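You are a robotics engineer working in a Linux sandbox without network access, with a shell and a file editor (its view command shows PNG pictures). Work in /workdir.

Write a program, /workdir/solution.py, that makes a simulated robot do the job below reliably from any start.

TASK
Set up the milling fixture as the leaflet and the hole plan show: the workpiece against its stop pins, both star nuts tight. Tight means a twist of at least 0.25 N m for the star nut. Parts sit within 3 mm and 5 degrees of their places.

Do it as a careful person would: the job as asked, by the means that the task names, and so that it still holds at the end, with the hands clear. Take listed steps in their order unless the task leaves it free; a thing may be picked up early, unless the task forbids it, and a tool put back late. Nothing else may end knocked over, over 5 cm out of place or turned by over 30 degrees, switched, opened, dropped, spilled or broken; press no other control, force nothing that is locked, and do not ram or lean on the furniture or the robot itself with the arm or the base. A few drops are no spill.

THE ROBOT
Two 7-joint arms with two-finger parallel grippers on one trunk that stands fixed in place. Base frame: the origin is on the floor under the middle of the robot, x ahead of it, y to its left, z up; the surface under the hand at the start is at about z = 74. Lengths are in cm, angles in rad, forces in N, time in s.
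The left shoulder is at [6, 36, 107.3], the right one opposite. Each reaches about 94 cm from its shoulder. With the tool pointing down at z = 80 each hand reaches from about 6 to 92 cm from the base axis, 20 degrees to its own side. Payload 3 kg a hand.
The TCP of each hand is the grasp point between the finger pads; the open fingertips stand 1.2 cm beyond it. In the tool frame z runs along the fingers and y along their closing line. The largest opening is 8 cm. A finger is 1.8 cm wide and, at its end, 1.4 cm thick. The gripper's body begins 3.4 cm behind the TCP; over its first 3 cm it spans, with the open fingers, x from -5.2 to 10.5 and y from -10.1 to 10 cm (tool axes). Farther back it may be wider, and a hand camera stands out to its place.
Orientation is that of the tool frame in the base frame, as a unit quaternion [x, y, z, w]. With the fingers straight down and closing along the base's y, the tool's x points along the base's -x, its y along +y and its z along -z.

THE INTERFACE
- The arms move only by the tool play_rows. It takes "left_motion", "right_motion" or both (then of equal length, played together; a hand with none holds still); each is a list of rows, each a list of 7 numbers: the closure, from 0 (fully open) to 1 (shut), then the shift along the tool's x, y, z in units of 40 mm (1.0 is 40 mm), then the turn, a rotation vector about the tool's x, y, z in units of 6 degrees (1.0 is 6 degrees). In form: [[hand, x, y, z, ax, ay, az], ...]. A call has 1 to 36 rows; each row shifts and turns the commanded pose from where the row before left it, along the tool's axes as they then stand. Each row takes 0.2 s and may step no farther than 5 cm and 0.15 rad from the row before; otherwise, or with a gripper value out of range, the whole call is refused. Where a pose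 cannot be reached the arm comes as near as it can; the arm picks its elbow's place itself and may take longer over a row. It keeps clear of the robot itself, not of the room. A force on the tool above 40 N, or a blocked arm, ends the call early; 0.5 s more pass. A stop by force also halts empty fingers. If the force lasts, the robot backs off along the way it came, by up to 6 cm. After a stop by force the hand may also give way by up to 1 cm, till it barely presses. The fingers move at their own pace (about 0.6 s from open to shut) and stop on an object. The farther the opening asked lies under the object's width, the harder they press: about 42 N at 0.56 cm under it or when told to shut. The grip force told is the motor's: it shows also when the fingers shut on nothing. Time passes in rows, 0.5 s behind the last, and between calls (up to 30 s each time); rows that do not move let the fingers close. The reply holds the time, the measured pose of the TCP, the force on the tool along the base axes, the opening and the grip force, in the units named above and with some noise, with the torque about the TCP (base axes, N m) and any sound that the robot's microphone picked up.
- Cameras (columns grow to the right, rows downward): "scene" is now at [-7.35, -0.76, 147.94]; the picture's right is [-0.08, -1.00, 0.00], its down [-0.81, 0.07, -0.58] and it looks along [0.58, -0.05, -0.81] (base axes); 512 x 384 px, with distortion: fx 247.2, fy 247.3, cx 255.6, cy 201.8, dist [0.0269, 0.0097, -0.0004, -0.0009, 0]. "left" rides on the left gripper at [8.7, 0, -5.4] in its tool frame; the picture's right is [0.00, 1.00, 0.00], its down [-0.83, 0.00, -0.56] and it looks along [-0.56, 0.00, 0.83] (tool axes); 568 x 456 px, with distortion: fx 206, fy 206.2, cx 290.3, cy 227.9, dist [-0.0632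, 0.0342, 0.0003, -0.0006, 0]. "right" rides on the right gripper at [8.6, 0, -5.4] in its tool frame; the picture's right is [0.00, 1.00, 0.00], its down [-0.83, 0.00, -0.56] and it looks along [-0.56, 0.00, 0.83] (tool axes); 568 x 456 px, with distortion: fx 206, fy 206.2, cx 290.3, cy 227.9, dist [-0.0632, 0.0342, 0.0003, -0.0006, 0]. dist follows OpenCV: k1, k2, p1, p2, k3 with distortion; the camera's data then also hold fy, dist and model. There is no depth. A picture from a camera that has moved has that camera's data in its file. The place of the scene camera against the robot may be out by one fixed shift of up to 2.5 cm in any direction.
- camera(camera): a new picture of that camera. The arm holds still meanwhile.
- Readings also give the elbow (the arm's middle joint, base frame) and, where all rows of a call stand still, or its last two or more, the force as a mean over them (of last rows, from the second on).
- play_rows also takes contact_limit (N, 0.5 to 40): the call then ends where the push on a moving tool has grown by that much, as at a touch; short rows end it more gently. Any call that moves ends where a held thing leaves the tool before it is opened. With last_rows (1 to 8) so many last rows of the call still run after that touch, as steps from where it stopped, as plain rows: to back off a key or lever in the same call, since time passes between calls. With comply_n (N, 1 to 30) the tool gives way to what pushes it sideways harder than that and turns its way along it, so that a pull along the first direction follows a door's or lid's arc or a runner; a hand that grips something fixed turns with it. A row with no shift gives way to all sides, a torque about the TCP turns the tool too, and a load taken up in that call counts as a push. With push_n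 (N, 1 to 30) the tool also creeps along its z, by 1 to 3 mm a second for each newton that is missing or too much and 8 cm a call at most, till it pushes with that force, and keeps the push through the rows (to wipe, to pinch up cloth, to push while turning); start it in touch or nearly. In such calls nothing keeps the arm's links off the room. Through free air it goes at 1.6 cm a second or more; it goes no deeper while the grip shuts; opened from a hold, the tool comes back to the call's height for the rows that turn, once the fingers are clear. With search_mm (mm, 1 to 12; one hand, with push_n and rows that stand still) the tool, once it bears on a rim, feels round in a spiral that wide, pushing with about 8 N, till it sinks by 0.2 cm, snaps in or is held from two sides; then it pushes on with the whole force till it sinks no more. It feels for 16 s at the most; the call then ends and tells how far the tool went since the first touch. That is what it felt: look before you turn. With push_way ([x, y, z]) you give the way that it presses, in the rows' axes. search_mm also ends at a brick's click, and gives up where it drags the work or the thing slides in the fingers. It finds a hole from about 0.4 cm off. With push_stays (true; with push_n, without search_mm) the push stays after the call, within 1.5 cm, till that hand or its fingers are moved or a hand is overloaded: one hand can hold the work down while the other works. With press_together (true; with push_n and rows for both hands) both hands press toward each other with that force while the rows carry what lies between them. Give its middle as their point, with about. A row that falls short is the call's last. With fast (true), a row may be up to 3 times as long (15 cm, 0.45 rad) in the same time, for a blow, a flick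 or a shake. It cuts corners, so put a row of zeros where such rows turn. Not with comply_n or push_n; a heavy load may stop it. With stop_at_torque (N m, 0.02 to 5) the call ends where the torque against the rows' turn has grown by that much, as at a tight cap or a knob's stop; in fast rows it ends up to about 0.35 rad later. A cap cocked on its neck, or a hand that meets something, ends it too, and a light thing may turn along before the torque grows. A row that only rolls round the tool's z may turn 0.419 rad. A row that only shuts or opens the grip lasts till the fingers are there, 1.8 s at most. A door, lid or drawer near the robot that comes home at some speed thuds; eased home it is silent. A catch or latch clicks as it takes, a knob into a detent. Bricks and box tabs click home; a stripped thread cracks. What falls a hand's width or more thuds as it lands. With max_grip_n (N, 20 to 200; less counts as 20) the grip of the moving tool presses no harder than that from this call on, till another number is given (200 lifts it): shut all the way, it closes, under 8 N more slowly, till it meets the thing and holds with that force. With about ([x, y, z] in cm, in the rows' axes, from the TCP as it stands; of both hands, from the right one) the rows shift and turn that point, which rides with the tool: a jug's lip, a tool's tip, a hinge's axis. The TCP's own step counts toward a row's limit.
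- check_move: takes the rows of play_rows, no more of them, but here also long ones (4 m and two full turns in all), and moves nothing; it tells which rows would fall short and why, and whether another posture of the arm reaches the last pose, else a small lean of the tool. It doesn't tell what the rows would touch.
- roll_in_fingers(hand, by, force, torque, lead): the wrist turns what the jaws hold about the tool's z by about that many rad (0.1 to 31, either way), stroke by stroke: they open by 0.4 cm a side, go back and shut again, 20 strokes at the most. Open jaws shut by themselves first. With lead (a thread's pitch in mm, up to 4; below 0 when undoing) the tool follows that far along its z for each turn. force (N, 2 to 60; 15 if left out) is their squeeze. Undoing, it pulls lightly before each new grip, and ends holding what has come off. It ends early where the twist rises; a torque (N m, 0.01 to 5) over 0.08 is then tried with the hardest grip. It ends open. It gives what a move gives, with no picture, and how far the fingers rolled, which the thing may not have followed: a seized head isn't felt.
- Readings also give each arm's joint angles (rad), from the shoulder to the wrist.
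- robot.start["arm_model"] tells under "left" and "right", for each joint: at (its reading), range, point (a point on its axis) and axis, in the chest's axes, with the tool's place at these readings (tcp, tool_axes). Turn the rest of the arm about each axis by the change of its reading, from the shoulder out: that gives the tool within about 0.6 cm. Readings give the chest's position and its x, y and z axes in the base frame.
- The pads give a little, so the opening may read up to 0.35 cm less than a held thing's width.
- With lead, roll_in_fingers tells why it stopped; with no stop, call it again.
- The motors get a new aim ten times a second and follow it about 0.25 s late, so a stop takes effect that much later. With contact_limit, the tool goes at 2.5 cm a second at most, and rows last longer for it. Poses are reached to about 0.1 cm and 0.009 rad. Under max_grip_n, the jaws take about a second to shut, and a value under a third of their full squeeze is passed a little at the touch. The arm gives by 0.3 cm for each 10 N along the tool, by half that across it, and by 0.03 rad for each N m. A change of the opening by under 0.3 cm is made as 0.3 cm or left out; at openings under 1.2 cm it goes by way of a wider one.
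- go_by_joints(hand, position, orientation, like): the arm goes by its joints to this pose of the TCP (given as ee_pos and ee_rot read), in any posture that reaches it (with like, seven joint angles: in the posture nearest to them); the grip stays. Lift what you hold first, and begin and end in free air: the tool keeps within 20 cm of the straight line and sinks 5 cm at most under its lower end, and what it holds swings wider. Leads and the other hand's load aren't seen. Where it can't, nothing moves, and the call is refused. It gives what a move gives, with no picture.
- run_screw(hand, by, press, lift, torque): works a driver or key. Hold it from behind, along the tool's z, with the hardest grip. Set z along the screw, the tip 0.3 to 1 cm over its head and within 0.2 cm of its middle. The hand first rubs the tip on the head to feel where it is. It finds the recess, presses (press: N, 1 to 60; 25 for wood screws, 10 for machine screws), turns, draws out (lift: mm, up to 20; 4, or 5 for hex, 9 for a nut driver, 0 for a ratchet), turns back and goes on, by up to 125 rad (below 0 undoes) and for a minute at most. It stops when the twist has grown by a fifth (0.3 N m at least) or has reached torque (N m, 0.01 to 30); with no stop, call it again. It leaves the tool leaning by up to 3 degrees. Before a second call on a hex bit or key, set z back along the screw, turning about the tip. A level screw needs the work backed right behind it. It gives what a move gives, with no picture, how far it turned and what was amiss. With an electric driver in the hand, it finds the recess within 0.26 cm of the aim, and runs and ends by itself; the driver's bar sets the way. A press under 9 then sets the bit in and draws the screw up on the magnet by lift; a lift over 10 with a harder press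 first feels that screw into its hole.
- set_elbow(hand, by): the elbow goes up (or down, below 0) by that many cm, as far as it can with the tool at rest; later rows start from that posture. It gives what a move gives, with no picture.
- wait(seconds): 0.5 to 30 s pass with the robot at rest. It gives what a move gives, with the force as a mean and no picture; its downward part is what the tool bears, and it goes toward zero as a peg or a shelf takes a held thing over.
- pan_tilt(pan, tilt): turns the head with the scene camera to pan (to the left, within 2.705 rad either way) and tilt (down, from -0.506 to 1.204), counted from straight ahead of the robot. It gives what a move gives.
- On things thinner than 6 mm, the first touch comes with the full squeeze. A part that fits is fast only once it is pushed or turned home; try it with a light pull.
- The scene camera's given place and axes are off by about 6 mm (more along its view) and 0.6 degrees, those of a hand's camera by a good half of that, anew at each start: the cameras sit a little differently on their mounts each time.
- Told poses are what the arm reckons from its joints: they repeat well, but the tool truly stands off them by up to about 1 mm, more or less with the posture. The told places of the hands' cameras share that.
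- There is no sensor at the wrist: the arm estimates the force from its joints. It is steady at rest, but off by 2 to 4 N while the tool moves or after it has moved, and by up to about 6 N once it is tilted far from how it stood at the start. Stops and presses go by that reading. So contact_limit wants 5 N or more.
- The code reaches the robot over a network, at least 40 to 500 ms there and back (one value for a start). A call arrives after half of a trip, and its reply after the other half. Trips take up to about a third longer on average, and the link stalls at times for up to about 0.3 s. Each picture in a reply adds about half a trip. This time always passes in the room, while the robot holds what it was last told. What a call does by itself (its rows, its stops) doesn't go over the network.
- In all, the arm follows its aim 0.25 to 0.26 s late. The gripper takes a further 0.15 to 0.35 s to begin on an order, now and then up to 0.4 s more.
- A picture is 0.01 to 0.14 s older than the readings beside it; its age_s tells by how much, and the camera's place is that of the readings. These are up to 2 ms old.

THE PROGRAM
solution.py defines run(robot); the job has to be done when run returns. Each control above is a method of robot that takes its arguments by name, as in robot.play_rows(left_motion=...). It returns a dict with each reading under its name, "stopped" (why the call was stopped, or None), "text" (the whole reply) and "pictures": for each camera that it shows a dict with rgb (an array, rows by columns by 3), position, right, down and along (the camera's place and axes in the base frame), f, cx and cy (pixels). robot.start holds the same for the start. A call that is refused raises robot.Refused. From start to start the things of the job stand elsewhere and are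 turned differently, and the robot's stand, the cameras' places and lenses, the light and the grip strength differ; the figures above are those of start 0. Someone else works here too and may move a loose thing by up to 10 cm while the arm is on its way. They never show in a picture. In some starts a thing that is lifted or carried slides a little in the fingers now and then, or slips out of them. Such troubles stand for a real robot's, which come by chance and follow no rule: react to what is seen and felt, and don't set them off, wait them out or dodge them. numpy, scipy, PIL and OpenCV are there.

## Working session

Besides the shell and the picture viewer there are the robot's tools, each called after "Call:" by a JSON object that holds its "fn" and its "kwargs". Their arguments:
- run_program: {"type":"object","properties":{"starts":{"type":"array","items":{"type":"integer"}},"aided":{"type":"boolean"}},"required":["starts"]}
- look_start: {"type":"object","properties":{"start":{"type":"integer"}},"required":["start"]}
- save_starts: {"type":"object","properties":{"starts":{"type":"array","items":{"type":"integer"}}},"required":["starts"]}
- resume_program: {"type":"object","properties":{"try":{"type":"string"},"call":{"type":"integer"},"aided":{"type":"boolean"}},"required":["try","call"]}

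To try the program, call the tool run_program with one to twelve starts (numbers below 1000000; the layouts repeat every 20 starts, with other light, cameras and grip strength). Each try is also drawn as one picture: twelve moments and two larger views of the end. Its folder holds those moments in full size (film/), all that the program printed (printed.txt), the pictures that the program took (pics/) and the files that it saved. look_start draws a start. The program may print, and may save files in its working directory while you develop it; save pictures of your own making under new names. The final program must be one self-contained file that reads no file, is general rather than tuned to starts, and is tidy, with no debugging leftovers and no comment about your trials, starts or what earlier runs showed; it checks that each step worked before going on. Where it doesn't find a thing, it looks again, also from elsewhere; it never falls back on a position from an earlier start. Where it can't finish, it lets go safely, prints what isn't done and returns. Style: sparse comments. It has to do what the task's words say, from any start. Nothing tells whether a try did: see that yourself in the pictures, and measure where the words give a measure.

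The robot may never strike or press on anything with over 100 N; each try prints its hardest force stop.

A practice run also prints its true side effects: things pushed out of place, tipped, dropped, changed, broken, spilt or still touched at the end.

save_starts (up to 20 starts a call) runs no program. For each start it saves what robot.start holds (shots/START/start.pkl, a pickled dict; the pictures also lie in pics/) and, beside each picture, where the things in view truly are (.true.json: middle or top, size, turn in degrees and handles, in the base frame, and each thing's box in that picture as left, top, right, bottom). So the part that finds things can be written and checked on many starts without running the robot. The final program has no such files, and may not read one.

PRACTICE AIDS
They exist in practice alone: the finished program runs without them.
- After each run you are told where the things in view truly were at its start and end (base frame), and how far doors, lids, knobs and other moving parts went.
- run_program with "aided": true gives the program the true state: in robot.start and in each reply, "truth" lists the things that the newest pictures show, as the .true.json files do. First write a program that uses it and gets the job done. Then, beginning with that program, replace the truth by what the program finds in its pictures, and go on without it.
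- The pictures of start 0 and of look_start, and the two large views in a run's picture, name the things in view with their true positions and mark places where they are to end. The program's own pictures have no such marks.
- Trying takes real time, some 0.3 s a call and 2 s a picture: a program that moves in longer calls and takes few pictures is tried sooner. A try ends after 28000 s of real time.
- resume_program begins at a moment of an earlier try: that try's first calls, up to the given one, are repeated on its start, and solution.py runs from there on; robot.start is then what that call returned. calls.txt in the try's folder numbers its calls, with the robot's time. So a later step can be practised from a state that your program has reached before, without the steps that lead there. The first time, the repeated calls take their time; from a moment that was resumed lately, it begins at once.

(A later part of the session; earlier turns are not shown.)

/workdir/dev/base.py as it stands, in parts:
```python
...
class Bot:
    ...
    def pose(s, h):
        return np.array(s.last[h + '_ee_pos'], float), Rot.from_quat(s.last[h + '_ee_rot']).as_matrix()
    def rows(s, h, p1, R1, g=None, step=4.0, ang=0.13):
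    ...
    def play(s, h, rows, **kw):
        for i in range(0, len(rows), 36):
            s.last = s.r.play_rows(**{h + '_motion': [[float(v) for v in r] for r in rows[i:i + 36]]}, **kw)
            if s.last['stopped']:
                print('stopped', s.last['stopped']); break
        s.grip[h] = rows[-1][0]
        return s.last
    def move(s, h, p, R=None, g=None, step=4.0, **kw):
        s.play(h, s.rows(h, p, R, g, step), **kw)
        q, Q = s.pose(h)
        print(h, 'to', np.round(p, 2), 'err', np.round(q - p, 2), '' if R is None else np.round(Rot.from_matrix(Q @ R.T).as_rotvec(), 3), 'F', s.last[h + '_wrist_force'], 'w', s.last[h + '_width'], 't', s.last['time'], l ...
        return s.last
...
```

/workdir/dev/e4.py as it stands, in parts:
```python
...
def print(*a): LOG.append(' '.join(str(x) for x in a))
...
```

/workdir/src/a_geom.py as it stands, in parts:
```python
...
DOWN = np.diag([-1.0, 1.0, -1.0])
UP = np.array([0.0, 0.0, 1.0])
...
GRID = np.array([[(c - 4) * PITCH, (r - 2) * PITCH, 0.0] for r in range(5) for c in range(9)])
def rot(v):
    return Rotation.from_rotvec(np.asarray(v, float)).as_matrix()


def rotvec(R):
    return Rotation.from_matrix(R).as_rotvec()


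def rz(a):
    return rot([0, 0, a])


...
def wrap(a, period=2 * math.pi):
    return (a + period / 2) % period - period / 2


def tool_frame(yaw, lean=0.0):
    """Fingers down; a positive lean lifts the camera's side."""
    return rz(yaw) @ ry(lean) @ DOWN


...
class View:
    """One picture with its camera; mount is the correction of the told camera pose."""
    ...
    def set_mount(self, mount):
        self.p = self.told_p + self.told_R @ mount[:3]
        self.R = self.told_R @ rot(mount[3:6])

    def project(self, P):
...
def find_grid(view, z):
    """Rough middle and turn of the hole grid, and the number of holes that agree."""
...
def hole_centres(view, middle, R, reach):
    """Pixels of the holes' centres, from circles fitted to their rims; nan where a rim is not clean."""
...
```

```bash
cd /workdir; ls runs; head -50 runs/*_start1/log.txt
```

```text
002_start8
003_start0
004_start0
005_start0
006_start1
006_start3
006_start8
left to [ 40  42 100] err [-0.1   0.05 -0.04] [-0.006 -0.002  0.   ] F [-0.6, -0.4, -0.6] w 8.0 t 2.1 []
right to [ 53.49 -14.54  89.2 ] err [ 0.01  0.03 -0.04] [-0.006 -0.003  0.002] F [-0.6, 0.4, -0.3] w 8.0 t 3.9 []
   settled [53.49, -14.55, 89.18] [0.0, 0.956, -0.002, -0.294] [-1.0, 0.6, -0.3]
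right to [ 47.57 -17.95  91.17] err [ 0.06 -0.01 -0.01] [ 0.004  0.004 -0.005] F [-0.4, 1.4, 1.7] w 8.0 t 7.6 []
   settled [47.63, -17.97, 91.18] [0.428, 0.891, 0.065, -0.138] [-1.1, 1.9, 0.8]
right to [ 44.57 -14.69  91.78] err [-0.02  0.01 -0.04] [-0.    -0.006  0.001] F [0.9, -1.0, 0.7] w 8.0 t 11.9 []
   settled [44.57, -14.69, 91.75] [-0.249, 0.969, -0.001, 0.003] [1.1, -0.9, 0.7]
right to [ 43.4  -10.41  91.17] err [0.03 0.06 0.06] [-0.006  0.003 -0.003] F [0.3, -1.2, 0.9] w 8.0 t 16.3 []
   settled [43.42, -10.35, 91.21] [0.804, -0.575, 0.121, 0.089] [0.2, -1.2, 0.7]
right to [48.61 -4.71 87.76] err [-0.16  0.04  0.02] [0.001 0.006 0.008] F [-0.2, -2.5, 0.4] w 8.0 t 19.8 []
   settled [48.46, -4.68, 87.75] [-0.532, 0.763, -0.207, -0.302] [-0.5, -1.9, 0.9]
right to [ 47.67 -14.54  91.53] err [-0.05 -0.07 -0.04] [-0.001 -0.006 -0.008] F [-0.5, -0.1, 0.1] w 8.0 t 24.1 []
   settled [47.62, -14.61, 91.5] [0.003, 0.995, -0.001, -0.098] [-0.2, -0.8, 0.3]
right to [ 36.83 -16.54  96.  ] err [ 0.1   0.07 -0.03] [ 0.006 -0.009  0.001] F [-0.7, 0.8, 0.4] w 8.0 t 27.1 []
   settled [36.89, -16.48, 95.98] [-0.001, 0.989, 0.002, -0.148] [-1.1, -0.2, 1.2]
right to [ 54.83 -26.54  96.  ] err [-0.   -0.07  0.01] [-0.002  0.005  0.002] F [-0.8, 1.4, 0.0] w 8.0 t 30.4 []
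   settled [54.83, -26.61, 96.01] [-0.001, 0.989, -0.001, -0.15] [-0.9, 0.9, -0.3]
right to [ 36.83 -40.54  96.  ] err [-0.21  0.1  -0.01] [ 0.003 -0.003 -0.005] F [0.6, 0.9, 1.2] w 8.0 t 33.8 []
   settled [36.73, -40.45, 95.94] [0.002, 0.989, 0.0, -0.149] [0.4, 1.5, 1.3]
right to [ 54.83 -54.54  96.  ] err [ 0.08 -0.07 -0.03] [ 0.003  0.001 -0.007] F [-1.4, 1.5, 1.0] w 8.0 t 37.2 []
   settled [54.81, -54.57, 95.96] [-0.002, 0.989, 0.001, -0.15] [0.0, 1.3, 1.9]
right to [ 36.83 -60.54  96.  ] err [ 0.02  0.08 -0.05] [ 0.004 -0.001 -0.003] F [-1.2, 1.3, 0.8] w 8.0 t 40.3 []
   settled [36.84, -60.49, 95.99] [0.001, 0.989, 0.002, -0.15] [-1.3, 0.3, 0.9]
zero [36.84, -60.49, 95.99] [0.001, 0.989, 0.002, -0.15]
zero [36.84, -60.49, 95.99] [0.001, 0.989, 0.002, -0.15]
zero [36.84, -60.49, 95.99] [0.001, 0.989, 0.002, -0.15]
right to [ 40 -50 100] err [0.03 0.08 0.06] [-0.008 -0.002 -0.002] F [-0.4, 0.5, 1.0] w 8.0 t 45.7 []
left to [ 53.49 -14.54  89.2 ] err [-0.03  0.01 -0.24] [ 0.004  0.003 -0.001] F [-0.5, -0.3, -0.9] w 8.0 t 49.5 []
   settled [53.47, -14.5, 89.07] [0.0, 0.955, 0.0, -0.296] [-0.6, 0.0, -0.3]
left to [ 48.7  -12.51  91.17] err [0.06 0.06 0.01] [ 0.002 -0.002  0.001] F [-2.4, -0.7, -1.8] w 8.0 t 52.8 []
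   settled [48.78, -12.46, 91.17] [-0.237, 0.96, -0.034, -0.146] [-2.1, -0.5, -1.9]
left to [ 44.65 -14.3   91.78] err [-0.1  -0.03 -0.05] [ 0.003 -0.008  0.002] F [-0.7, 0.9, 0.4] w 8.0 t 57.3 []
   settled [44.56, -14.35, 91.73] [0.44, 0.898, 0.003, 0.002] [-0.7, 0.7, 0.5]
left to [ 41.87 -17.76  91.17] err [ 0.06 -0.04  0.06] [-0.002  0.002 -0.006] F [-1.1, -0.8, 1.3] w 8.0 t 61.7 []
   settled [41.95, -17.81, 91.23] [0.907, 0.395, 0.136, -0.058] [-1.2, -0.9, 1.3]
left to [ 44.36 -25.07  87.76] err [-1.08  3.03  1.35] [-0.174  0.077 -0.281] F [-2.6, -1.1, 2.0] w 8.0 t 64.8 []
   settled [43.33, -22.04, 89.16] [0.785, 0.553, 0.216, -0.178] [-2.2, -0.8, 2.4]
left to [ 47.67 -14.54  91.53] err [-0.01  0.07 -0.06] [-0.004  0.006  0.004] F [-1.7, -1.2, -1.2] w 8.0 t 69.9 []
   settled [47.68, -14.5, 91.5] [0.0, 0.995, -0.001, -0.102] [-1.8, -1.2, -1.3]
left to [ 36.83 -12.54  96.  ] err [-0.01  0.06 -0.02] [ 0.003 -0.005  0.004] F [-0.2, -0.6, -0.1] w 8.0 t 72.7 []
   settled [36.85, -12.48, 95.96] [-0.001, 0.989, 0.001, -0.149] [-0.5, -0.6, 0.5]
left to [54.83 -2.54 96.  ] err [ 0.01 -0.14  0.05] [-0.    -0.001 -0.002] F [-1.6, -0.3, -0.6] w 8.0 t 76.0 []
   settled [54.81, -2.68, 96.04] [0.001, 0.989, 0.001, -0.149] [-1.0, 0.1, -1.3]
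left to [36.83 11.46 96.  ] err [ 0.01  0.   -0.15] [-0.004 -0.003  0.001] F [-0.3, -0.4, -1.7] w 8.0 t 79.5 []
   settled [36.92, 11.48, 95.88] [0.0, 0.989, -0.002, -0.15] [-0.7, -0.5, -0.9]
left to [54.83 25.46 96.  ] err [0.03 0.01 0.14] [-0.004  0.001 -0.001] F [-0.6, -3.0, -0.6] w 8.0 t 82.9 []
   settled [54.82, 25.46, 96.11] [0.001, 0.989, -0.002, -0.15] [-0.4, -2.7, -0.2]
left to [36.83 31.46 96.  ] err [ 0.01 -0.02 -0.09] [ 0.002 -0.007  0.002] F [-0.6, -2.7, 0.4] w 8.0 t 86.0 []
   settled [36.9, 31.41, 95.92] [-0.001, 0.989, 0.003, -0.148] [-1.2, -2.5, 0.5]
left to [ 40  42 100] err [0.01 0.06 0.03] [-0.008  0.004 -0.006] F [-0.2, -2.0, -0.1] w 8.0 t 88.8 []
```

```bash
cd /workdir; cat > dev/t2.py <<'EOF'
import sys,pickle,time,glob; sys.path.insert(0,'/workdir/src')
from a_geom import *
np.set_printoptions(suppress=True,linewidth=150)
for f in sorted(glob.glob('/workdir/runs/006_*/data.pkl')):
    D=pickle.load(open(f,'rb'))
    c0,yaw0,_=find_grid(View(D[-1]['pic']),76)
    for h in ('right','left'):
        V=[View(d['pic']) for d in D if d['hand']==h and d['tag']=='cal']
        obs=[]
        c,yaw,n=find_grid(V[0],76)
        for v in V:
            g=find_grid(v,76)
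            m=g[0].copy(); m[:2]=c[:2]+wrap(m[:2]-c[:2],3.0)
            y=yaw+wrap(g[1]-yaw,math.pi/2)
            obs.append(hole_centres(v,m,rz(y),0.4))
        def res(x,mode):
            out=[]
            R=rot([x[10],x[11],0])@rz(x[9]) if mode>0 else rz(x[9])
            for v,o in zip(V,obs):
                v.set_mount(x[:6]); ok=~np.isnan(o[:,0])
                uv=v.project(x[6:9]+GRID[ok]@R.T)
                if mode>1: uv=(uv-v.K[:2,2])*(1+x[12])+v.K[:2,2]
                out.append((uv-o[ok]).ravel())
            return out
        x=np.r_[np.zeros(6),c,yaw,0,0,0]
        for it in range(2):
            x=least_squares(lambda x:np.concatenate(res(x,0)),x,loss='soft_l1',f_scale=0.5).x
            res(x,0)
            obs=[hole_centres(v,x[6:9],rz(x[9]),0.3) for v in V]
        for mode in (0,1,2):
            x=least_squares(lambda x:np.concatenate(res(x,mode)),x,loss='soft_l1',f_scale=0.5).x
            r=res(x,mode)
            print(f[-16:-9],h,mode,x[:3].round(3),np.degrees(x[3:6]).round(2),x[6:9].round(3),np.degrees(x[9:12]).round(2),x[12].round(4),[f'{len(a)//2}:{a.std():.2f}' for a in r])
        for v,o in zip(V,obs):
            ok=~np.isnan(o[:,0])
            s=least_squares(lambda y:(v.project(y[:3]+GRID[ok]@rot(y[3:]).T)-o[ok]).ravel(),np.r_[x[6:9],0,0,x[9]])
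            if '_start1' in f: print('     ',(s.x[:3]-x[6:9]).round(3),np.degrees(rotvec(rot(s.x[3:])@rz(-x[9]))).round(2),s.fun.std().round(3))
EOF
python3 dev/t2.py
```

```text
_start1 right 0 [0.025 0.271 0.232] [-0.27  0.58 -1.27] [ 45.52  -15.167  76.188] [-88.62   0.     0.  ] 0.0 ['43:0.15', '41:0.11', '43:0.32', '41:0.13', '42:0.25', '43:0.12']
_start1 right 1 [0.09  0.341 0.25 ] [-0.1   0.44 -1.35] [ 45.522 -15.157  76.186] [-88.58  -0.3    0.08] 0.0 ['43:0.19', '41:0.07', '43:0.30', '41:0.14', '42:0.22', '43:0.08']
_start1 right 2 [0.083 0.318 0.129] [-0.16  0.43 -1.26] [ 45.521 -15.159  76.177] [-88.67  -0.28   0.06] 0.0057 ['43:0.18', '41:0.07', '43:0.28', '41:0.13', '42:0.22', '43:0.07']
      [-0.006 -0.046  0.131] [ 0.07 -0.1  -0.  ] 0.04
      [-0.026  0.027  0.116] [-0.28  0.18  0.04] 0.052
      [-0.067  0.023  0.066] [-0.68 -0.21 -0.13] 0.098
      [ 0.001 -0.049  0.122] [-0.11 -0.04 -0.06] 0.049
      [0.041 0.019 0.17 ] [-0.    0.31 -0.09] 0.049
      [-0.044  0.015  0.126] [-0.43  0.05 -0.  ] 0.054
_start1 left 0 [ 0.003 -0.033 -0.036] [-0.05  0.06 -0.57] [ 45.519 -15.046  76.277] [-89.42   0.     0.  ] 0.0 ['43:0.07', '41:0.09', '42:0.16', '41:0.08', '41:0.18', '43:0.06']
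_start1 left 1 [ 0.023 -0.046 -0.041] [-0.09  0.02 -0.59] [ 45.521 -15.042  76.279] [-89.41  -0.1    0.09] 0.0 ['43:0.08', '41:0.09', '42:0.16', '41:0.07', '41:0.17', '43:0.06']
_start1 left 2 [ 0.023 -0.047 -0.046] [-0.09  0.02 -0.59] [ 45.521 -15.042  76.279] [-89.41  -0.1    0.09] 0.0003 ['43:0.08', '41:0.09', '42:0.16', '41:0.07', '41:0.17', '43:0.05']
      [-0.    -0.014  0.01 ] [ 0.08 -0.05 -0.03] 0.031
      [-0.02  -0.018  0.014] [-0.04 -0.02  0.02] 0.039
      [0.034 0.02  0.021] [-0.15  0.29 -0.04] 0.074
      [ 0.003  0.018 -0.016] [-0.12  0.13  0.03] 0.05
      [-0.021 -0.004 -0.011] [-0.22 -0.04 -0.01] 0.037
      [-0.002  0.006  0.007] [-0.1   0.03  0.02] 0.045
_start3 right 0 [-0.656  0.172 -0.667] [ 0.11 -0.28 -0.58] [55.54   0.038 76.199] [-89.64   0.     0.  ] 0.0 ['43:0.07', '42:0.07', '43:0.12', '41:0.07', '42:0.10', '43:0.09']
_start3 right 1 [-0.666  0.175 -0.666] [ 0.12 -0.26 -0.57] [55.541  0.037 76.199] [-89.65   0.03   0.09] 0.0 ['43:0.07', '42:0.07', '43:0.12', '41:0.07', '42:0.09', '43:0.09']
_start3 right 2 [-0.668  0.164 -0.722] [ 0.1  -0.27 -0.53] [55.541  0.036 76.194] [-89.69   0.04   0.08] 0.0026 ['43:0.06', '42:0.07', '43:0.11', '41:0.07', '42:0.10', '43:0.09']
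_start3 left 0 [ 0.431 -0.073 -0.259] [ 0.03  0.02 -0.36] [55.427 -0.079 76.227] [-89.65   0.     0.  ] 0.0 ['43:0.11', '41:0.08', '42:0.17', '41:0.08', '41:0.10', '43:0.08']
_start3 left 1 [ 0.447 -0.062 -0.255] [ 0.05 -0.01 -0.39] [55.43  -0.077 76.227] [-89.64  -0.05   0.16] 0.0 ['43:0.11', '41:0.08', '42:0.16', '41:0.08', '41:0.09', '43:0.08']
_start3 left 2 [ 0.451 -0.074 -0.322] [ 0.03 -0.02 -0.41] [55.43  -0.077 76.222] [-89.61  -0.06   0.16] 0.0031 ['43:0.11', '41:0.07', '42:0.16', '41:0.07', '41:0.09', '43:0.08']
_start8 right 0 [-0.129  0.406  0.104] [-0.1  -0.1  -0.02] [45.46   0.174 76.213] [-89.91   0.     0.  ] 0.0 ['42:0.06', '43:0.09', '42:0.16', '41:0.11', '42:0.10', '42:0.07']
_start8 right 1 [-0.125  0.414  0.106] [-0.08 -0.11 -0.03] [45.46   0.175 76.212] [-89.9   -0.03   0.02] 0.0 ['42:0.06', '43:0.09', '42:0.16', '41:0.11', '42:0.10', '42:0.07']
_start8 right 2 [-0.128  0.4    0.015] [-0.11 -0.12  0.02] [45.461  0.173 76.207] [-89.95  -0.01   0.02] 0.0043 ['42:0.06', '43:0.09', '42:0.15', '41:0.11', '42:0.10', '42:0.07']
_start8 left 0 [0.133 0.427 0.014] [-0.21  0.16  0.2 ] [45.493 -0.019 76.292] [-90.09   0.     0.  ] 0.0 ['42:0.06', '43:0.08', '43:0.09', '40:0.09', '42:0.07', '42:0.09']
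_start8 left 1 [0.144 0.413 0.011] [-0.24  0.13  0.17] [45.493 -0.017 76.292] [-90.07  -0.06   0.  ] 0.0 ['42:0.07', '43:0.08', '43:0.10', '40:0.09', '42:0.07', '42:0.09']
_start8 left 2 [ 0.144  0.408 -0.021] [-0.25  0.14  0.14] [45.492 -0.015 76.289] [-90.04  -0.07   0.  ] 0.0015 ['42:0.07', '43:0.07', '43:0.10', '40:0.08', '42:0.07', '42:0.09']
```

```bash
cd /workdir; cat > dev/t2.py <<'EOF'
import sys,pickle,time,glob; sys.path.insert(0,'/workdir/src')
from a_geom import *
np.set_printoptions(suppress=True,linewidth=150)
def calib(D,h,tags=('cal','survey'),sel=None):
    V=[View(d['pic']) for d in D if d['hand']==h and d['tag'] in tags]
    if sel: V=[V[i] for i in sel]
    obs=[]
    c,yaw,n=find_grid(V[0],76.2)
    for v in V:
        g=find_grid(v,76.2)
        if g is None: obs.append(np.full((45,2),np.nan)); continue
        m=g[0].copy(); m[:2]=c[:2]+wrap(m[:2]-c[:2],3.0)
        y=yaw+wrap(g[1]-yaw,math.pi/2)
        obs.append(hole_centres(v,m,rz(y),0.4))
    def res(x):
        out=[]
        for v,o in zip(V,obs):
            v.set_mount(x[:6]); ok=~np.isnan(o[:,0])
            out.append((v.project(x[6:9]+GRID[ok]@rz(x[9]).T)-o[ok]).ravel())
        return out
    x=np.r_[np.zeros(6),c,yaw]
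    for it in range(3):
        x=least_squares(lambda x:np.concatenate(res(x)),x,loss='soft_l1',f_scale=0.5).x
        r=res(x)
        obs=[hole_centres(v,x[6:9],rz(x[9]),0.3) for v in V]
    return x,r
if __name__=='__main__':
  for f in sorted(glob.glob('/workdir/runs/006_*/data.pkl')):
    D=pickle.load(open(f,'rb'))
    for h in ('right','left'):
      for sel in (None,[0,1,3,6,7,8],[0,1,2,3,6,7,8]):
        x,r=calib(D,h,sel=sel)
        print(f[-16:-9],h,x[:3].round(3),np.degrees(x[3:6]).round(2),x[6:9].round(3),np.degrees(x[9:]).round(2),' '.join(f'{len(a)//2}:{np.sqrt(np.mean(a**2)):.2f}' for a in r if len(a)))
EOF
python3 dev/t2.py; cd dev; python3 -c "
import pickle,cv2,numpy as np
ims=[]
for s in (1,3,8):
    D=pickle.load(open(f'../runs/006_start{s}/data.pkl','rb'))
    S=[d for d in D if d['tag']=='survey']
    ims+=[S[i]['pic']['rgb'][::-1,::-1,::-1][70:] for i in (2,7,8)]
cv2.imwrite('../v/a.png',np.vstack([np.hstack(ims[j*3:j*3+3]) for j in range(3)]))
"
```

```text
_start1 right [0.001 0.309 0.23 ] [-0.2   0.33  0.18] [ 45.509 -15.186  76.203] [-90.08] 43:0.25 41:0.10 43:0.47 41:0.17 42:0.27 43:0.18 41:0.13 42:0.15 37:0.12 10:0.08 13:0.17
_start1 right [-0.006  0.323  0.287] [-0.14  0.35  0.17] [ 45.5   -15.201  76.159] [-90.08] 43:0.15 41:0.15 41:0.13 41:0.11 42:0.08 37:0.09
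_start1 right [-0.012  0.328  0.209] [-0.16  0.35  0.16] [ 45.5   -15.194  76.222] [-90.05] 43:0.26 41:0.11 43:0.44 41:0.13 41:0.12 42:0.14 37:0.09
_start1 left [-0.008 -0.033 -0.038] [-0.06 -0.01  0.01] [ 45.516 -15.056  76.276] [-90.] 43:0.06 41:0.13 42:0.33 41:0.12 41:0.19 43:0.14 41:0.17 42:0.20 39:0.14 11:0.27 13:0.23
_start1 left [ 0.009 -0.043  0.012] [-0.08 -0.04  0.01] [ 45.514 -15.06   76.226] [-90.] 43:0.08 41:0.12 41:0.09 41:0.13 42:0.15 39:0.09
_start1 left [-0.01  -0.056 -0.055] [-0.15 -0.01 -0.01] [ 45.528 -15.059  76.296] [-89.97] 43:0.07 41:0.15 42:0.27 41:0.16 41:0.15 42:0.18 39:0.10
_start3 right [-0.639  0.139 -0.675] [ 0.04 -0.38 -0.29] [55.535  0.036 76.198] [-89.94] 43:0.09 42:0.07 43:0.13 41:0.08 42:0.11 43:0.10 39:0.09 42:0.06 37:0.06 10:0.06 12:0.07
_start3 right [-0.634  0.137 -0.682] [ 0.03 -0.39 -0.3 ] [55.534  0.031 76.208] [-89.94] 43:0.07 42:0.08 41:0.08 39:0.08 42:0.06 37:0.06
_start3 right [-0.64   0.142 -0.683] [ 0.04 -0.38 -0.3 ] [55.531  0.033 76.207] [-89.93] 43:0.09 42:0.07 43:0.12 41:0.08 39:0.08 42:0.06 37:0.06
_start3 left [ 0.418 -0.104 -0.27 ] [-0.06 -0.03  0.06] [55.419 -0.084 76.223] [-90.08] 43:0.13 41:0.11 42:0.21 41:0.09 41:0.12 43:0.07 41:0.18 42:0.08 38:0.13 10:0.14 13:0.14
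_start3 left [ 0.424 -0.103 -0.304] [-0.08 -0.03  0.03] [55.42  -0.086 76.256] [-90.04] 43:0.12 41:0.09 41:0.09 41:0.16 42:0.07 38:0.13
_start3 left [ 0.414 -0.109 -0.284] [-0.09 -0.02  0.03] [55.424 -0.083 76.236] [-90.04] 43:0.12 41:0.10 42:0.17 41:0.12 41:0.16 42:0.08 38:0.14
_start8 right [-0.147  0.408  0.1  ] [-0.1  -0.06  0.  ] [45.46   0.174 76.21 ] [-89.92] 42:0.08 43:0.10 42:0.15 41:0.15 42:0.12 42:0.12 40:0.11 42:0.16 36:0.13 7:0.11 11:0.20
_start8 right [-0.122  0.414  0.06 ] [-0.12 -0.1   0.03] [45.47   0.173 76.247] [-89.96] 42:0.08 43:0.09 41:0.07 40:0.12 42:0.12 36:0.13
_start8 right [-0.131  0.418  0.105] [-0.08 -0.09  0.01] [45.463  0.175 76.197] [-89.94] 42:0.09 43:0.13 42:0.17 41:0.11 40:0.10 42:0.13 36:0.12
_start8 left [0.152 0.402 0.012] [-0.28  0.13  0.12] [45.491 -0.021 76.292] [-90.02] 42:0.12 43:0.10 43:0.09 40:0.10 42:0.10 42:0.13 41:0.06 42:0.19 36:0.07 14:0.12 16:0.09
_start8 left [0.148 0.383 0.052] [-0.3   0.14  0.13] [45.487 -0.024 76.254] [-90.02] 42:0.13 43:0.09 40:0.11 41:0.07 42:0.13 36:0.07
_start8 left [0.141 0.378 0.023] [-0.32  0.16  0.13] [45.49  -0.023 76.281] [-90.02] 42:0.13 43:0.08 43:0.09 40:0.12 41:0.07 42:0.14 36:0.07
```

View /workdir/v/a.png

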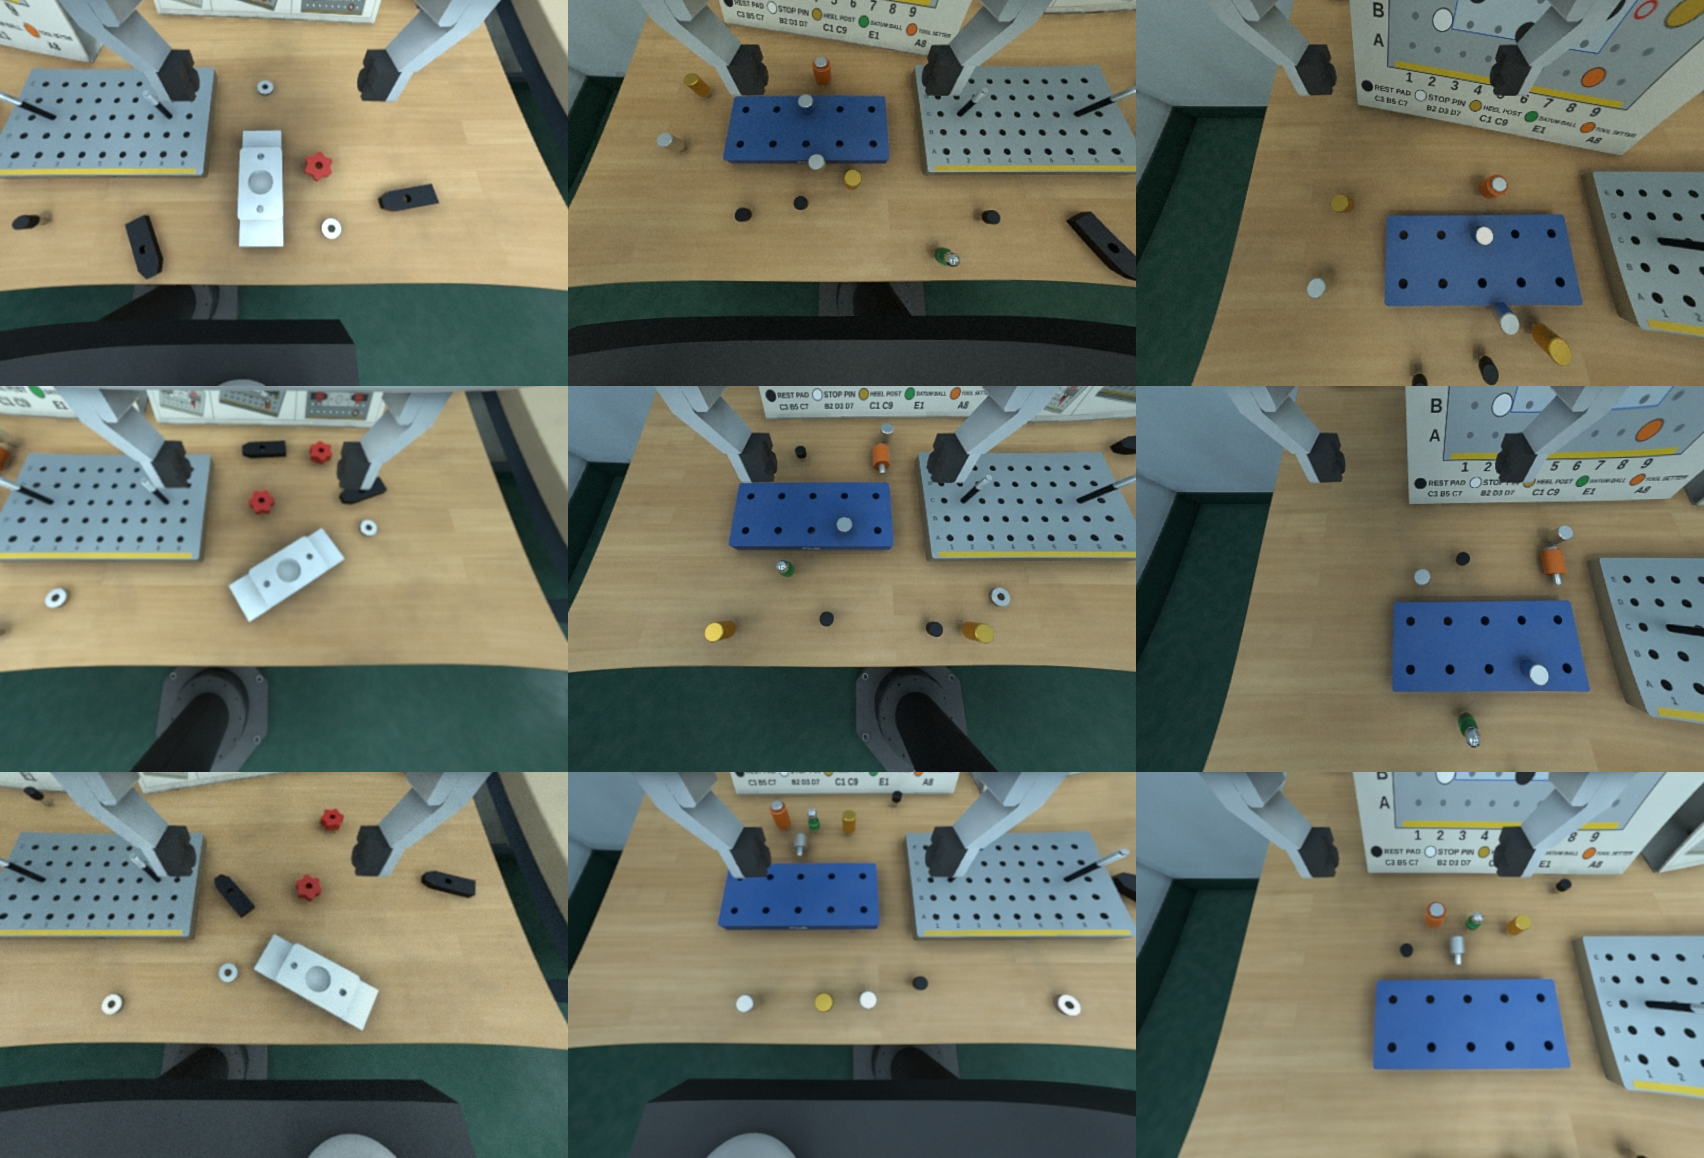

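```bash
cd /workdir
cat > dev/calib.py <<'EOF'
def calib(V):
    obs=[]
    c,yaw,n=find_grid(V[0],76.2)
    for v in V:
        g=find_grid(v,76.2)
        if g is None: obs.append(np.full((45,2),np.nan)); continue
        m=g[0].copy(); m[:2]=c[:2]+wrap(m[:2]-c[:2],3.0)
        y=yaw+wrap(g[1]-yaw,math.pi/2)
        obs.append(hole_centres(v,m,rz(y),0.4))
    def res(x):
        out=[]
        for v,o in zip(V,obs):
            v.set_mount(x[:6]); ok=~np.isnan(o[:,0])
            out.append((v.project(x[6:9]+GRID[ok]@rz(x[9]).T)-o[ok]).ravel())
        return out
    x=np.r_[np.zeros(6),c,yaw]
    for it in range(3):
        x=least_squares(lambda x:np.concatenate(res(x)),x,loss='soft_l1',f_scale=0.5).x
        r=res(x)
        obs=[hole_centres(v,x[6:9],rz(x[9]),0.3) for v in V]
    return x
import builtins
LOG=[]
def print(*a): LOG.append(' '.join(str(x) for x in a))
DATA=[]
def run(robot):
    try: run2(robot)
    finally:
        open('log.txt','w').write('\n'.join(LOG))
        pickle.dump(DATA, open('data.pkl', 'wb'))
EOF
cat > dev/e5.py <<'EOF'
def run2(robot):
    b = Bot(robot)
    def shot(h, tag):
        r = robot.camera(camera=h)
        DATA.append(dict(tag=tag, hand=h, pic=r['pictures'][h], truth=r.get('truth'), read={k: v for k, v in b.last.items() if k.startswith(h)}))
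        return r
    def fine(h, p, R):
        for i in range(4):
            b.move(h, p, R)
            q, Q = b.pose(h)
            if np.linalg.norm(q - p) < 0.04: break
    def tell(h, tag):
        L = b.last
        print(tag, L[h + '_ee_pos'], L[h + '_wrist_force'], L[h + '_torque'], L[h + '_width'], L[h + '_grip_force'], L['stopped'], [k + ':' + str(v) for k, v in L.items() if k not in robot.start and 'joints allow' not in k])
    things = robot.start['truth']
    c = find_grid(View(robot.start['pictures']['scene']), 76)[0]
    park = {'left': [40, 42, 100], 'right': [40, -50, 100]}
    b.move('left', park['left'], DOWN)
    for i in range(8):
        b.play('left', [[0, 0.005, 0, 0, 0, 0, 0]]); tell('left', 'x+0.02')
    for i in range(8):
        b.play('left', [[0, -0.005, 0, 0, 0, 0, 0]]); tell('left', 'x-0.02')
    X = {}
    for h, s in (('right', 1), ('left', -1)):
        az = math.atan2(c[1] + 36 * s, c[0] - 6)
        V = []
        for yaw, lean in ((0, 0.6), (az - 1.4 * s, 0.3), (az, 0.0), (az + 1.4 * s, 0.3)):
            R = tool_frame(yaw, lean)
            look = R @ np.array([-math.sin(0.40), 0, math.cos(0.40)])
            p = c - look * 23 - R @ np.array([8.65, 0, -5.4])
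            b.move(h, p, R); V.append(View(shot(h, 'cal')['pictures'][h]))
        R = tool_frame(0, 0.3)
        for dx, dy in ((-10, 2), (8, 12), (-10, 26)):
            b.move(h, [c[0] + dx + 2, c[1] - s * dy, 96], R); V.append(View(shot(h, 'survey')['pictures'][h]))
        X[h] = calib(V); print(h, X[h].round(3).tolist())
        b.move(h, park[h], DOWN)
    def hole(h, name):
        return X[h][6:9] + rz(X[h][9]) @ GRID['ABCDE'.index(name[0]) * 9 + int(name[1]) - 1]
    def pin(h, xy, yaw, tipz, dia, name, yaw2, lean, off=(0, 0)):
        R = tool_frame(yaw, lean); z = 74 + 1.5 + tipz + 1.2
        P = np.array([xy[0], xy[1], z])
        b.move(h, P + [0, 0, 14], R, g=0)
        b.move(h, P + rz(yaw) @ [7, 0, 8], R); shot(h, 'top')
        b.move(h, P + [0, 0, 5], R); shot(h, 'pre')
        g = 1 - (dia + 1.4) / 8
        b.move(h, P + [0, 0, 2], R, g=g); fine(h, P, R); shot(h, 'around')
        b.play(h, [[1, 0, 0, 0, 0, 0, 0]]); tell(h, 'shut'); shot(h, 'shut')
        p0, R0 = b.pose(h)
        tip = R0.T @ (np.array([xy[0], xy[1], 74]) - p0); tip[1] = 0
        b.move(h, P + [0, 0, 12], R); tell(h, 'lifted'); shot(h, 'lifted')
        R = tool_frame(yaw2, lean); H = hole(h, name) + [*off, 0]
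        T = H - R @ tip
        b.move(h, [T[0], T[1], P[2] + 12], R); shot(h, 'over')
        b.move(h, T + [0, 0, 2], R); fine(h, T + [0, 0, 0.4], R); shot(h, 'near')
        print('hole', H, 'rim z', T[2])
        b.play(h, b.rows(h, T + [0, 0, -1.8], R, step=0.25), contact_limit=6); tell(h, 'down')
        print('depth', T[2] - b.pose(h)[0][2]); shot(h, 'down')
        if T[2] - b.pose(h)[0][2] < 1.0:
            b.play(h, [[1, 0, 0, 0, 0, 0, 0]] * 3, push_n=10, search_mm=4, push_way=list(map(float, R.T @ -UP))); tell(h, 'search'); print(b.last['text'][-400:])
            print('depth', T[2] - b.pose(h)[0][2])
        b.play(h, [[g, 0, 0, 0, 0, 0, 0]]); tell(h, 'open')
        b.move(h, b.pose(h)[0] + [0, 0, 10], R); r = shot(h, 'after')
        print([(t['name'], t['centre'], t['tilt']) for t in r['truth'] if np.linalg.norm(np.array(t['centre'][:2]) - H[:2]) < 2])
    pin('left', (40.3, 33.2), 1.57, 0.2, 1.8, 'C3', -1.57, 0)
    pin('left', (32.6, 8.0), 0, 0.2, 1.8, 'B5', -0.8, 0, off=(0.1, 0))
    pin('left', (53.0, 47.6), 0, 0.35, 1.8, 'C7', 1.0, 0.25)
    pin('left', (40.3, 37.5), -1.57, 0.8, 2.1, 'B2', -2.6, 0, off=(0.0, 0.2))
    pin('left', (38.5, 21.7), 0, 0.8, 2.1, 'D3', 0, 0, off=(0.05, 0.0))
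    pin('left', (58.7, 35.9), 0, 0.8, 2.1, 'D7', 0, 0)
    b.move('left', park['left'], DOWN)
EOF
cat src/a_geom.py dev/base.py dev/calib.py dev/e5.py > solution.py
```

```text
(no output)
```

Call:
{"fn": "run_program", "kwargs": {"starts": [0], "aided": true}}

```text
start 0: the program ran to its end; ended at 268 s after 211 calls; force stops 0; side effects: none; picture: runs/007_start0/film.png
truly, at the start (base frame, cm): rest pad middle [53.0, 47.6, 75.3], turned 109.0 degrees; rest pad middle [40.3, 33.2, 75.3], turned 42.0 degrees; rest pad middle [32.6, 8.0, 75.3], turned 59.0 degrees; stop pin middle [40.3, 37.5, 75.9], turned 131.0 degrees; stop pin middle [38.5, 21.7, 75.9], turned -106.0 degrees; stop pin middle [58.7, 35.9, 75.9], turned 123.0 degrees; heel post middle [38.1, 44.0, 76.3], turned -127.0 degrees; heel post middle [60.2, 20.9, 76.3], turned -61.0 degrees; datum ball middle [59.2, 50.4, 76.5], turned 28.0 degrees; tool setter middle [33.0, -1.9, 76.7], turned 83.0 degrees; aluminium workpiece middle [36.4, -39.8, 75.7], turned 33.0 degrees; strap clamp middle [35.0, -17.5, 74.6], turned -109.0 degrees; thick washer middle [41.2, -25.0, 74.4], turned 141.0 degrees; strap clamp middle [50.1, -56.9, 74.6], turned 147.0 degrees; thick washer middle [58.1, -24.4, 74.4], turned -171.0 degrees; star nut middle [53.2, -19.2, 75.1], turned -93.0 degrees
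truly, at the end (base frame, cm): rest pad middle [50.5, -6.0, 76.0], turned 173.0 degrees; rest pad middle [42.9, 13.7, 77.5], turned 99.0 degrees; rest pad middle [47.5, 0.0, 76.0], turned 13.0 degrees; stop pin middle [53.5, 6.0, 76.6], turned -106.0 degrees; stop pin middle [53.5, -6.0, 76.6], turned 120.0 degrees; heel post middle [60.2, 20.9, 76.3], turned -61.0 degrees; datum ball middle [59.2, 50.4, 76.5], turned 28.0 degrees; tool setter middle [33.0, -1.9, 76.7], turned 83.0 degrees; aluminium workpiece middle [36.4, -39.8, 75.7], turned 33.0 degrees; strap clamp middle [35.0, -17.5, 74.6], turned -109.0 degrees; thick washer middle [41.2, -25.0, 74.4], turned 141.0 degrees; strap clamp middle [50.1, -56.9, 74.6], turned 147.0 degrees; thick washer middle [58.1, -24.4, 74.4], turned -171.0 degrees; star nut middle [53.2, -19.2, 75.1], turned -93.0 degrees; star nut middle [55.4, -30.8, 75.1], turned 161.0 degrees; pin stand middle [48.4, 32.1, 75.0], turned -89.0 degrees
```

```bash
cd /workdir; grep -v "^left to\|^right to\|^lifted\|^open" runs/007_start0/log.txt | cut -c1-220; grep "^left to" runs/007_start0/log.txt | sed -n 13,34p | cut -c1-110
```

```text
x+0.02 [39.99, 41.96, 100.07] [0.0, -1.1, 0.4] [0.27, -0.16, -0.08] 8.0 0.0 None []
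x+0.02 [39.99, 41.96, 100.07] [-0.1, -1.2, 0.4] [0.3, -0.16, -0.1] 8.0 0.0 None []
x+0.02 [39.99, 41.96, 100.07] [-0.1, -1.2, 0.3] [0.28, -0.17, -0.1] 8.0 0.1 None []
x+0.02 [39.88, 41.97, 100.06] [0.6, -0.6, 0.1] [0.25, -0.04, -0.11] 8.0 0.0 None []
x+0.02 [39.88, 41.97, 100.06] [0.6, -0.6, 0.2] [0.25, -0.06, -0.12] 8.0 0.2 None []
x+0.02 [39.88, 41.97, 100.06] [0.6, -0.6, 0.1] [0.24, -0.05, -0.14] 8.0 0.0 None []
x+0.02 [39.88, 41.97, 100.06] [0.6, -0.6, 0.1] [0.28, -0.08, -0.13] 8.0 0.0 None []
x+0.02 [39.79, 41.97, 100.08] [-0.1, -1.2, -1.2] [0.31, -0.09, -0.15] 8.0 0.1 None []
x-0.02 [39.79, 41.97, 100.08] [-0.2, -1.2, -1.1] [0.32, -0.08, -0.15] 8.0 0.0 None []
x-0.02 [39.87, 41.96, 100.08] [0.8, -0.5, -0.6] [0.21, -0.01, -0.14] 8.0 0.1 None []
x-0.02 [39.87, 41.97, 100.08] [0.7, -0.5, -0.6] [0.2, -0.02, -0.13] 8.0 0.1 None []
x-0.02 [39.87, 41.96, 100.08] [0.7, -0.5, -0.5] [0.21, 0.01, -0.14] 8.0 0.2 None []
x-0.02 [39.87, 41.96, 100.08] [0.7, -0.6, -0.6] [0.24, -0.01, -0.15] 8.0 0.1 None []
x-0.02 [39.87, 41.97, 100.08] [0.7, -0.5, -0.5] [0.21, 0.01, -0.14] 8.0 0.1 None []
x-0.02 [40.02, 41.95, 100.07] [0.1, 0.2, -0.3] [0.12, -0.05, -0.14] 8.0 0.0 None []
x-0.02 [40.02, 41.96, 100.07] [0.1, 0.2, -0.4] [0.14, -0.06, -0.13] 8.0 0.0 None []
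right [0.421, 0.06, -0.37, -0.003, 0.002, -0.004, 50.605, -0.004, 76.11, -1.571]
left [0.274, 0.036, -0.321, -0.001, -0.001, -0.008, 50.471, -0.08, 76.204, -1.572]
shut [40.41, 33.34, 76.68] [0.7, -0.5, 17.3] [0.09, 0.08, -0.02] 1.67 41.7 None ['left_mean force:[-1.99, -2.4, 21.72]', 'right_mean force:[0.3, 0.91, 0.69]']
hole [50.47919317  5.91997004 76.20375635] rim z 78.88540111318494
down [42.46, 14.77, 85.86] [-1.0, -0.6, -0.7] [0.19, -0.27, 0.06] 1.67 41.9 None ['left hand out of reach, approached as far as the arm can:row 13 (row 13: joint 7 at its end (1 is at the shoulder); short by 0.4 cm and 0
depth -6.974598886815059
search [42.65, 14.05, 78.87] [-1.2, -0.1, 6.2] [0.26, -0.03, -0.02] 1.67 42.1 None ['left_mean force:[-0.57, -0.06, 5.86]', 'right_mean force:[0.13, 0.6, -0.16]', 'the left tool went since the first touch:[0.04, 0.07, 0.
ht_width: 8.0
right_grip_force: 0.2
right_joint angles: [0.009, -0.496, -0.407, 2.724, -0.25, 0.894, -0.199]
right_elbow: [-2.3, -39.3, 138.7]
left joints allow a turn about the tool's z of: [5.76, 0.0]
the left tool went since the first touch: [0.04, 0.07, 0.0]
chest position: [0.0, 0.0, 107.29]
chest axes: [[1.0, 0.0, 0.0001], [0.0, 1.0, 0.0], [-0.0001, 0.0, 1.0]]
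head pan, tilt: [-0.084, 0.948]
depth 0.015401113184935866
[]
shut [32.62, 7.94, 76.9] [-0.3, 0.9, -0.4] [0.08, -0.09, 0.02] 1.67 41.7 None ['left_mean force:[-0.28, 0.87, -0.39]', 'right_mean force:[-0.17, 0.72, -0.14]']
hole [ 4.75712249e+01 -7.60391853e-02  7.62037564e+01] rim z 79.10334391617316
stopped stopped in row 9 (left hand): the force on the tool changed by as much as was asked; the commanded pose now lies on the row's line, as far along as the tool got
down [47.53, -0.15, 77.6] [0.4, -0.7, 1.4] [0.24, 0.02, 0.0] 1.67 42.2 stopped in row 9 (left hand): the force on the tool changed by as much as was asked; the commanded pose now lies on the row's line, as far along as t
depth 1.503343916173165
[('rest pad', [47.5, 0.0, 76.0], 0)]
shut [53.01, 47.59, 77.09] [0.3, 0.1, 0.4] [0.18, 0.05, 0.22] 1.67 41.6 None ['left_mean force:[0.36, 0.23, 0.32]', 'right_mean force:[-0.39, 1.04, 0.15]']
hole [50.46325124 -6.08001937 76.20375635] rim z 79.29370391808119
stopped stopped in row 9 (left hand): the force on the tool changed by as much as was asked; the commanded pose now lies on the row's line, as far along as the tool got
down [50.43, -6.11, 77.82] [-0.8, 0.2, 1.2] [0.2, -0.19, 0.2] 1.67 41.8 stopped in row 9 (left hand): the force on the tool changed by as much as was asked; the commanded pose now lies on the row's line, as far along as 
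depth 1.473703918081199
[('rest pad', [50.5, -6.0, 76.0], 0)]
shut [40.28, 37.49, 77.52] [0.3, 0.3, -0.3] [0.12, 0.02, -0.03] 0.0 32.6 None ['left_mean force:[0.33, 0.29, -0.31]', 'right_mean force:[0.05, 0.87, 0.01]']
hole [47.4831813   9.12395287 76.20375635] rim z 79.72371397809968
down [47.43, 9.07, 77.9] [-0.1, -0.6, 0.9] [0.23, -0.03, 0.03] 0.0 32.3 None []
depth 1.8237139780996756
[]
shut [38.5, 21.67, 77.54] [0.1, 0.1, 0.3] [0.06, 0.0, -0.02] 2.01 42.1 None ['left_mean force:[0.07, 0.07, 0.1]', 'right_mean force:[-0.42, 0.56, 0.67]']
hole [53.52919052  5.91598455 76.20375635] rim z 79.74372803092479
stopped stopped in row 9 (left hand): the force on the tool changed by as much as was asked; the commanded pose now lies on the row's line, as far along as the tool got
down [53.48, 5.92, 78.24] [-0.2, -0.2, 1.1] [0.13, -0.03, 0.06] 2.01 42.0 stopped in row 9 (left hand): the force on the tool changed by as much as was asked; the commanded pose now lies on the row's line, as far along a
depth 1.5037280309247905
[('stop pin', [53.5, 6.0, 76.6], 0)]
shut [58.73, 35.95, 77.53] [0.2, -0.3, -1.9] [0.23, 0.0, -0.14] 2.01 42.0 None ['left_mean force:[0.15, -0.43, -1.93]', 'right_mean force:[0.19, 0.35, 0.01]']
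hole [53.46324859 -6.08400486 76.20375635] rim z 79.73415984072426
stopped stopped in row 9 (left hand): the force on the tool changed by as much as was asked; the commanded pose now lies on the row's line, as far along as the tool got
down [53.47, -6.09, 78.23] [-0.4, -1.2, 0.8] [0.19, -0.07, 0.02] 2.01 41.7 stopped in row 9 (left hand): the force on the tool changed by as much as was asked; the commanded pose now lies on the row's line, as far along 
depth 1.504159840724256
[('stop pin', [53.5, -6.0, 76.6], 0)]
left to [40.3 33.2 78.9] err [ 0.09  0.04 -0.02] [0.    0.    0.004] F [-0.6, 0.2, -1.0] w 3.19 t 66.8 []
left to [40.3 33.2 76.9] err [ 0.01 -0.06  0.28] [-0.    -0.006  0.001] F [-1.8, -1.1, 8.8] w 3.16 t 67.7 []
left to [40.3 33.2 76.9] err [ 0.01 -0.06  0.26] [-0.001 -0.01   0.001] F [-2.8, -2.7, 15.4] w 3.13 t 68.6 []
left to [40.3 33.2 76.9] err [ 0.03 -0.05  0.27] [-0.003 -0.008 -0.002] F [-5.9, -2.5, 25.2] w 3.1 t 69.4 []
left to [40.3 33.2 76.9] err [ 0.04 -0.04  0.27] [-0.001 -0.007 -0.005] F [-7.7, -5.8, 31.5] w 3.1 t 70.3 []
left to [40.3 33.2 88.9] err [-0.15 -0.04 -0.7 ] [-0.004  0.001  0.002] F [0.4, -0.1, -1.2] w 1.67 t 73.5 []
left to [50.48  5.78 88.9 ] err [-6.65 17.89 -0.46] [-0.    -0.    -2.052] F [-0.6, 0.3, -1.0] w 1.67 t 76.7 [
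left to [50.48  5.78 80.89] err [-6.65 17.77  7.57] [-2.000e-03 -2.000e-03 -2.044e+00] F [-0.5, -0.8, -1.0] w 
left to [50.48  5.78 79.29] err [-6.6  17.81  9.13] [ 2.000e-03 -2.000e-03 -2.044e+00] F [-0.2, -0.3, 0.7] w 1
left to [50.48  5.78 79.29] err [-6.6  17.82  9.13] [-0.    -0.    -2.044] F [-0.2, -0.4, 0.7] w 1.67 t 79.6 [
left to [50.48  5.78 79.29] err [-6.6  17.82  9.13] [-0.    -0.    -2.044] F [-0.2, -0.4, 0.7] w 1.67 t 80.5 [
left to [50.48  5.78 79.29] err [-6.6  17.82  9.13] [-0.    -0.    -2.044] F [-0.1, -0.5, 0.7] w 1.67 t 81.3 [
left to [42.66 14.06 88.87] err [-0.01 -0.04 -9.87] [-0.041 -0.131 -2.148] F [0.6, 0.1, -0.5] w 3.19 t 125.7 [
left to [32.6  8.  90.9] err [-0.04  0.02 -0.04] [-0.002  0.002 -0.004] F [-0.2, 0.5, -0.6] w 7.97 t 130.6 []
left to [39.6  8.  84.9] err [0.02 0.   0.06] [0.006 0.002 0.002] F [-1.5, -1.0, 1.0] w 7.97 t 131.9 []
left to [32.6  8.  81.9] err [ 0.06  0.03 -0.01] [-0.002 -0.004 -0.004] F [1.0, -0.7, 0.0] w 7.97 t 133.2 []
left to [32.6  8.  78.9] err [-0.08 -0.03 -0.01] [0.002 0.    0.004] F [-0.3, 0.2, 0.7] w 3.19 t 135.0 []
left to [32.6  8.  76.9] err [ 0.1   0.1  -0.02] [-0.006  0.    -0.004] F [-0.2, 0.0, 0.7] w 3.19 t 135.9 []
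left to [32.6  8.  76.9] err [-0.07 -0.06  0.01] [0.002 0.    0.006] F [0.5, -0.5, 0.4] w 3.19 t 136.8 []
left to [32.6  8.  76.9] err [0.03 0.03 0.02] [ 0.004  0.    -0.006] F [-0.2, 0.0, -1.1] w 3.19 t 137.6 []
left to [32.6  8.  76.9] err [ 0.02 -0.07  0.01] [-0.006  0.     0.006] F [-0.3, 0.9, -0.4] w 3.19 t 138.5 []
left to [32.6  8.  88.9] err [-0.03  0.05 -0.02] [ 0.006  0.006 -0.002] F [0.4, 1.0, -1.8] w 1.67 t 141.7 []
```

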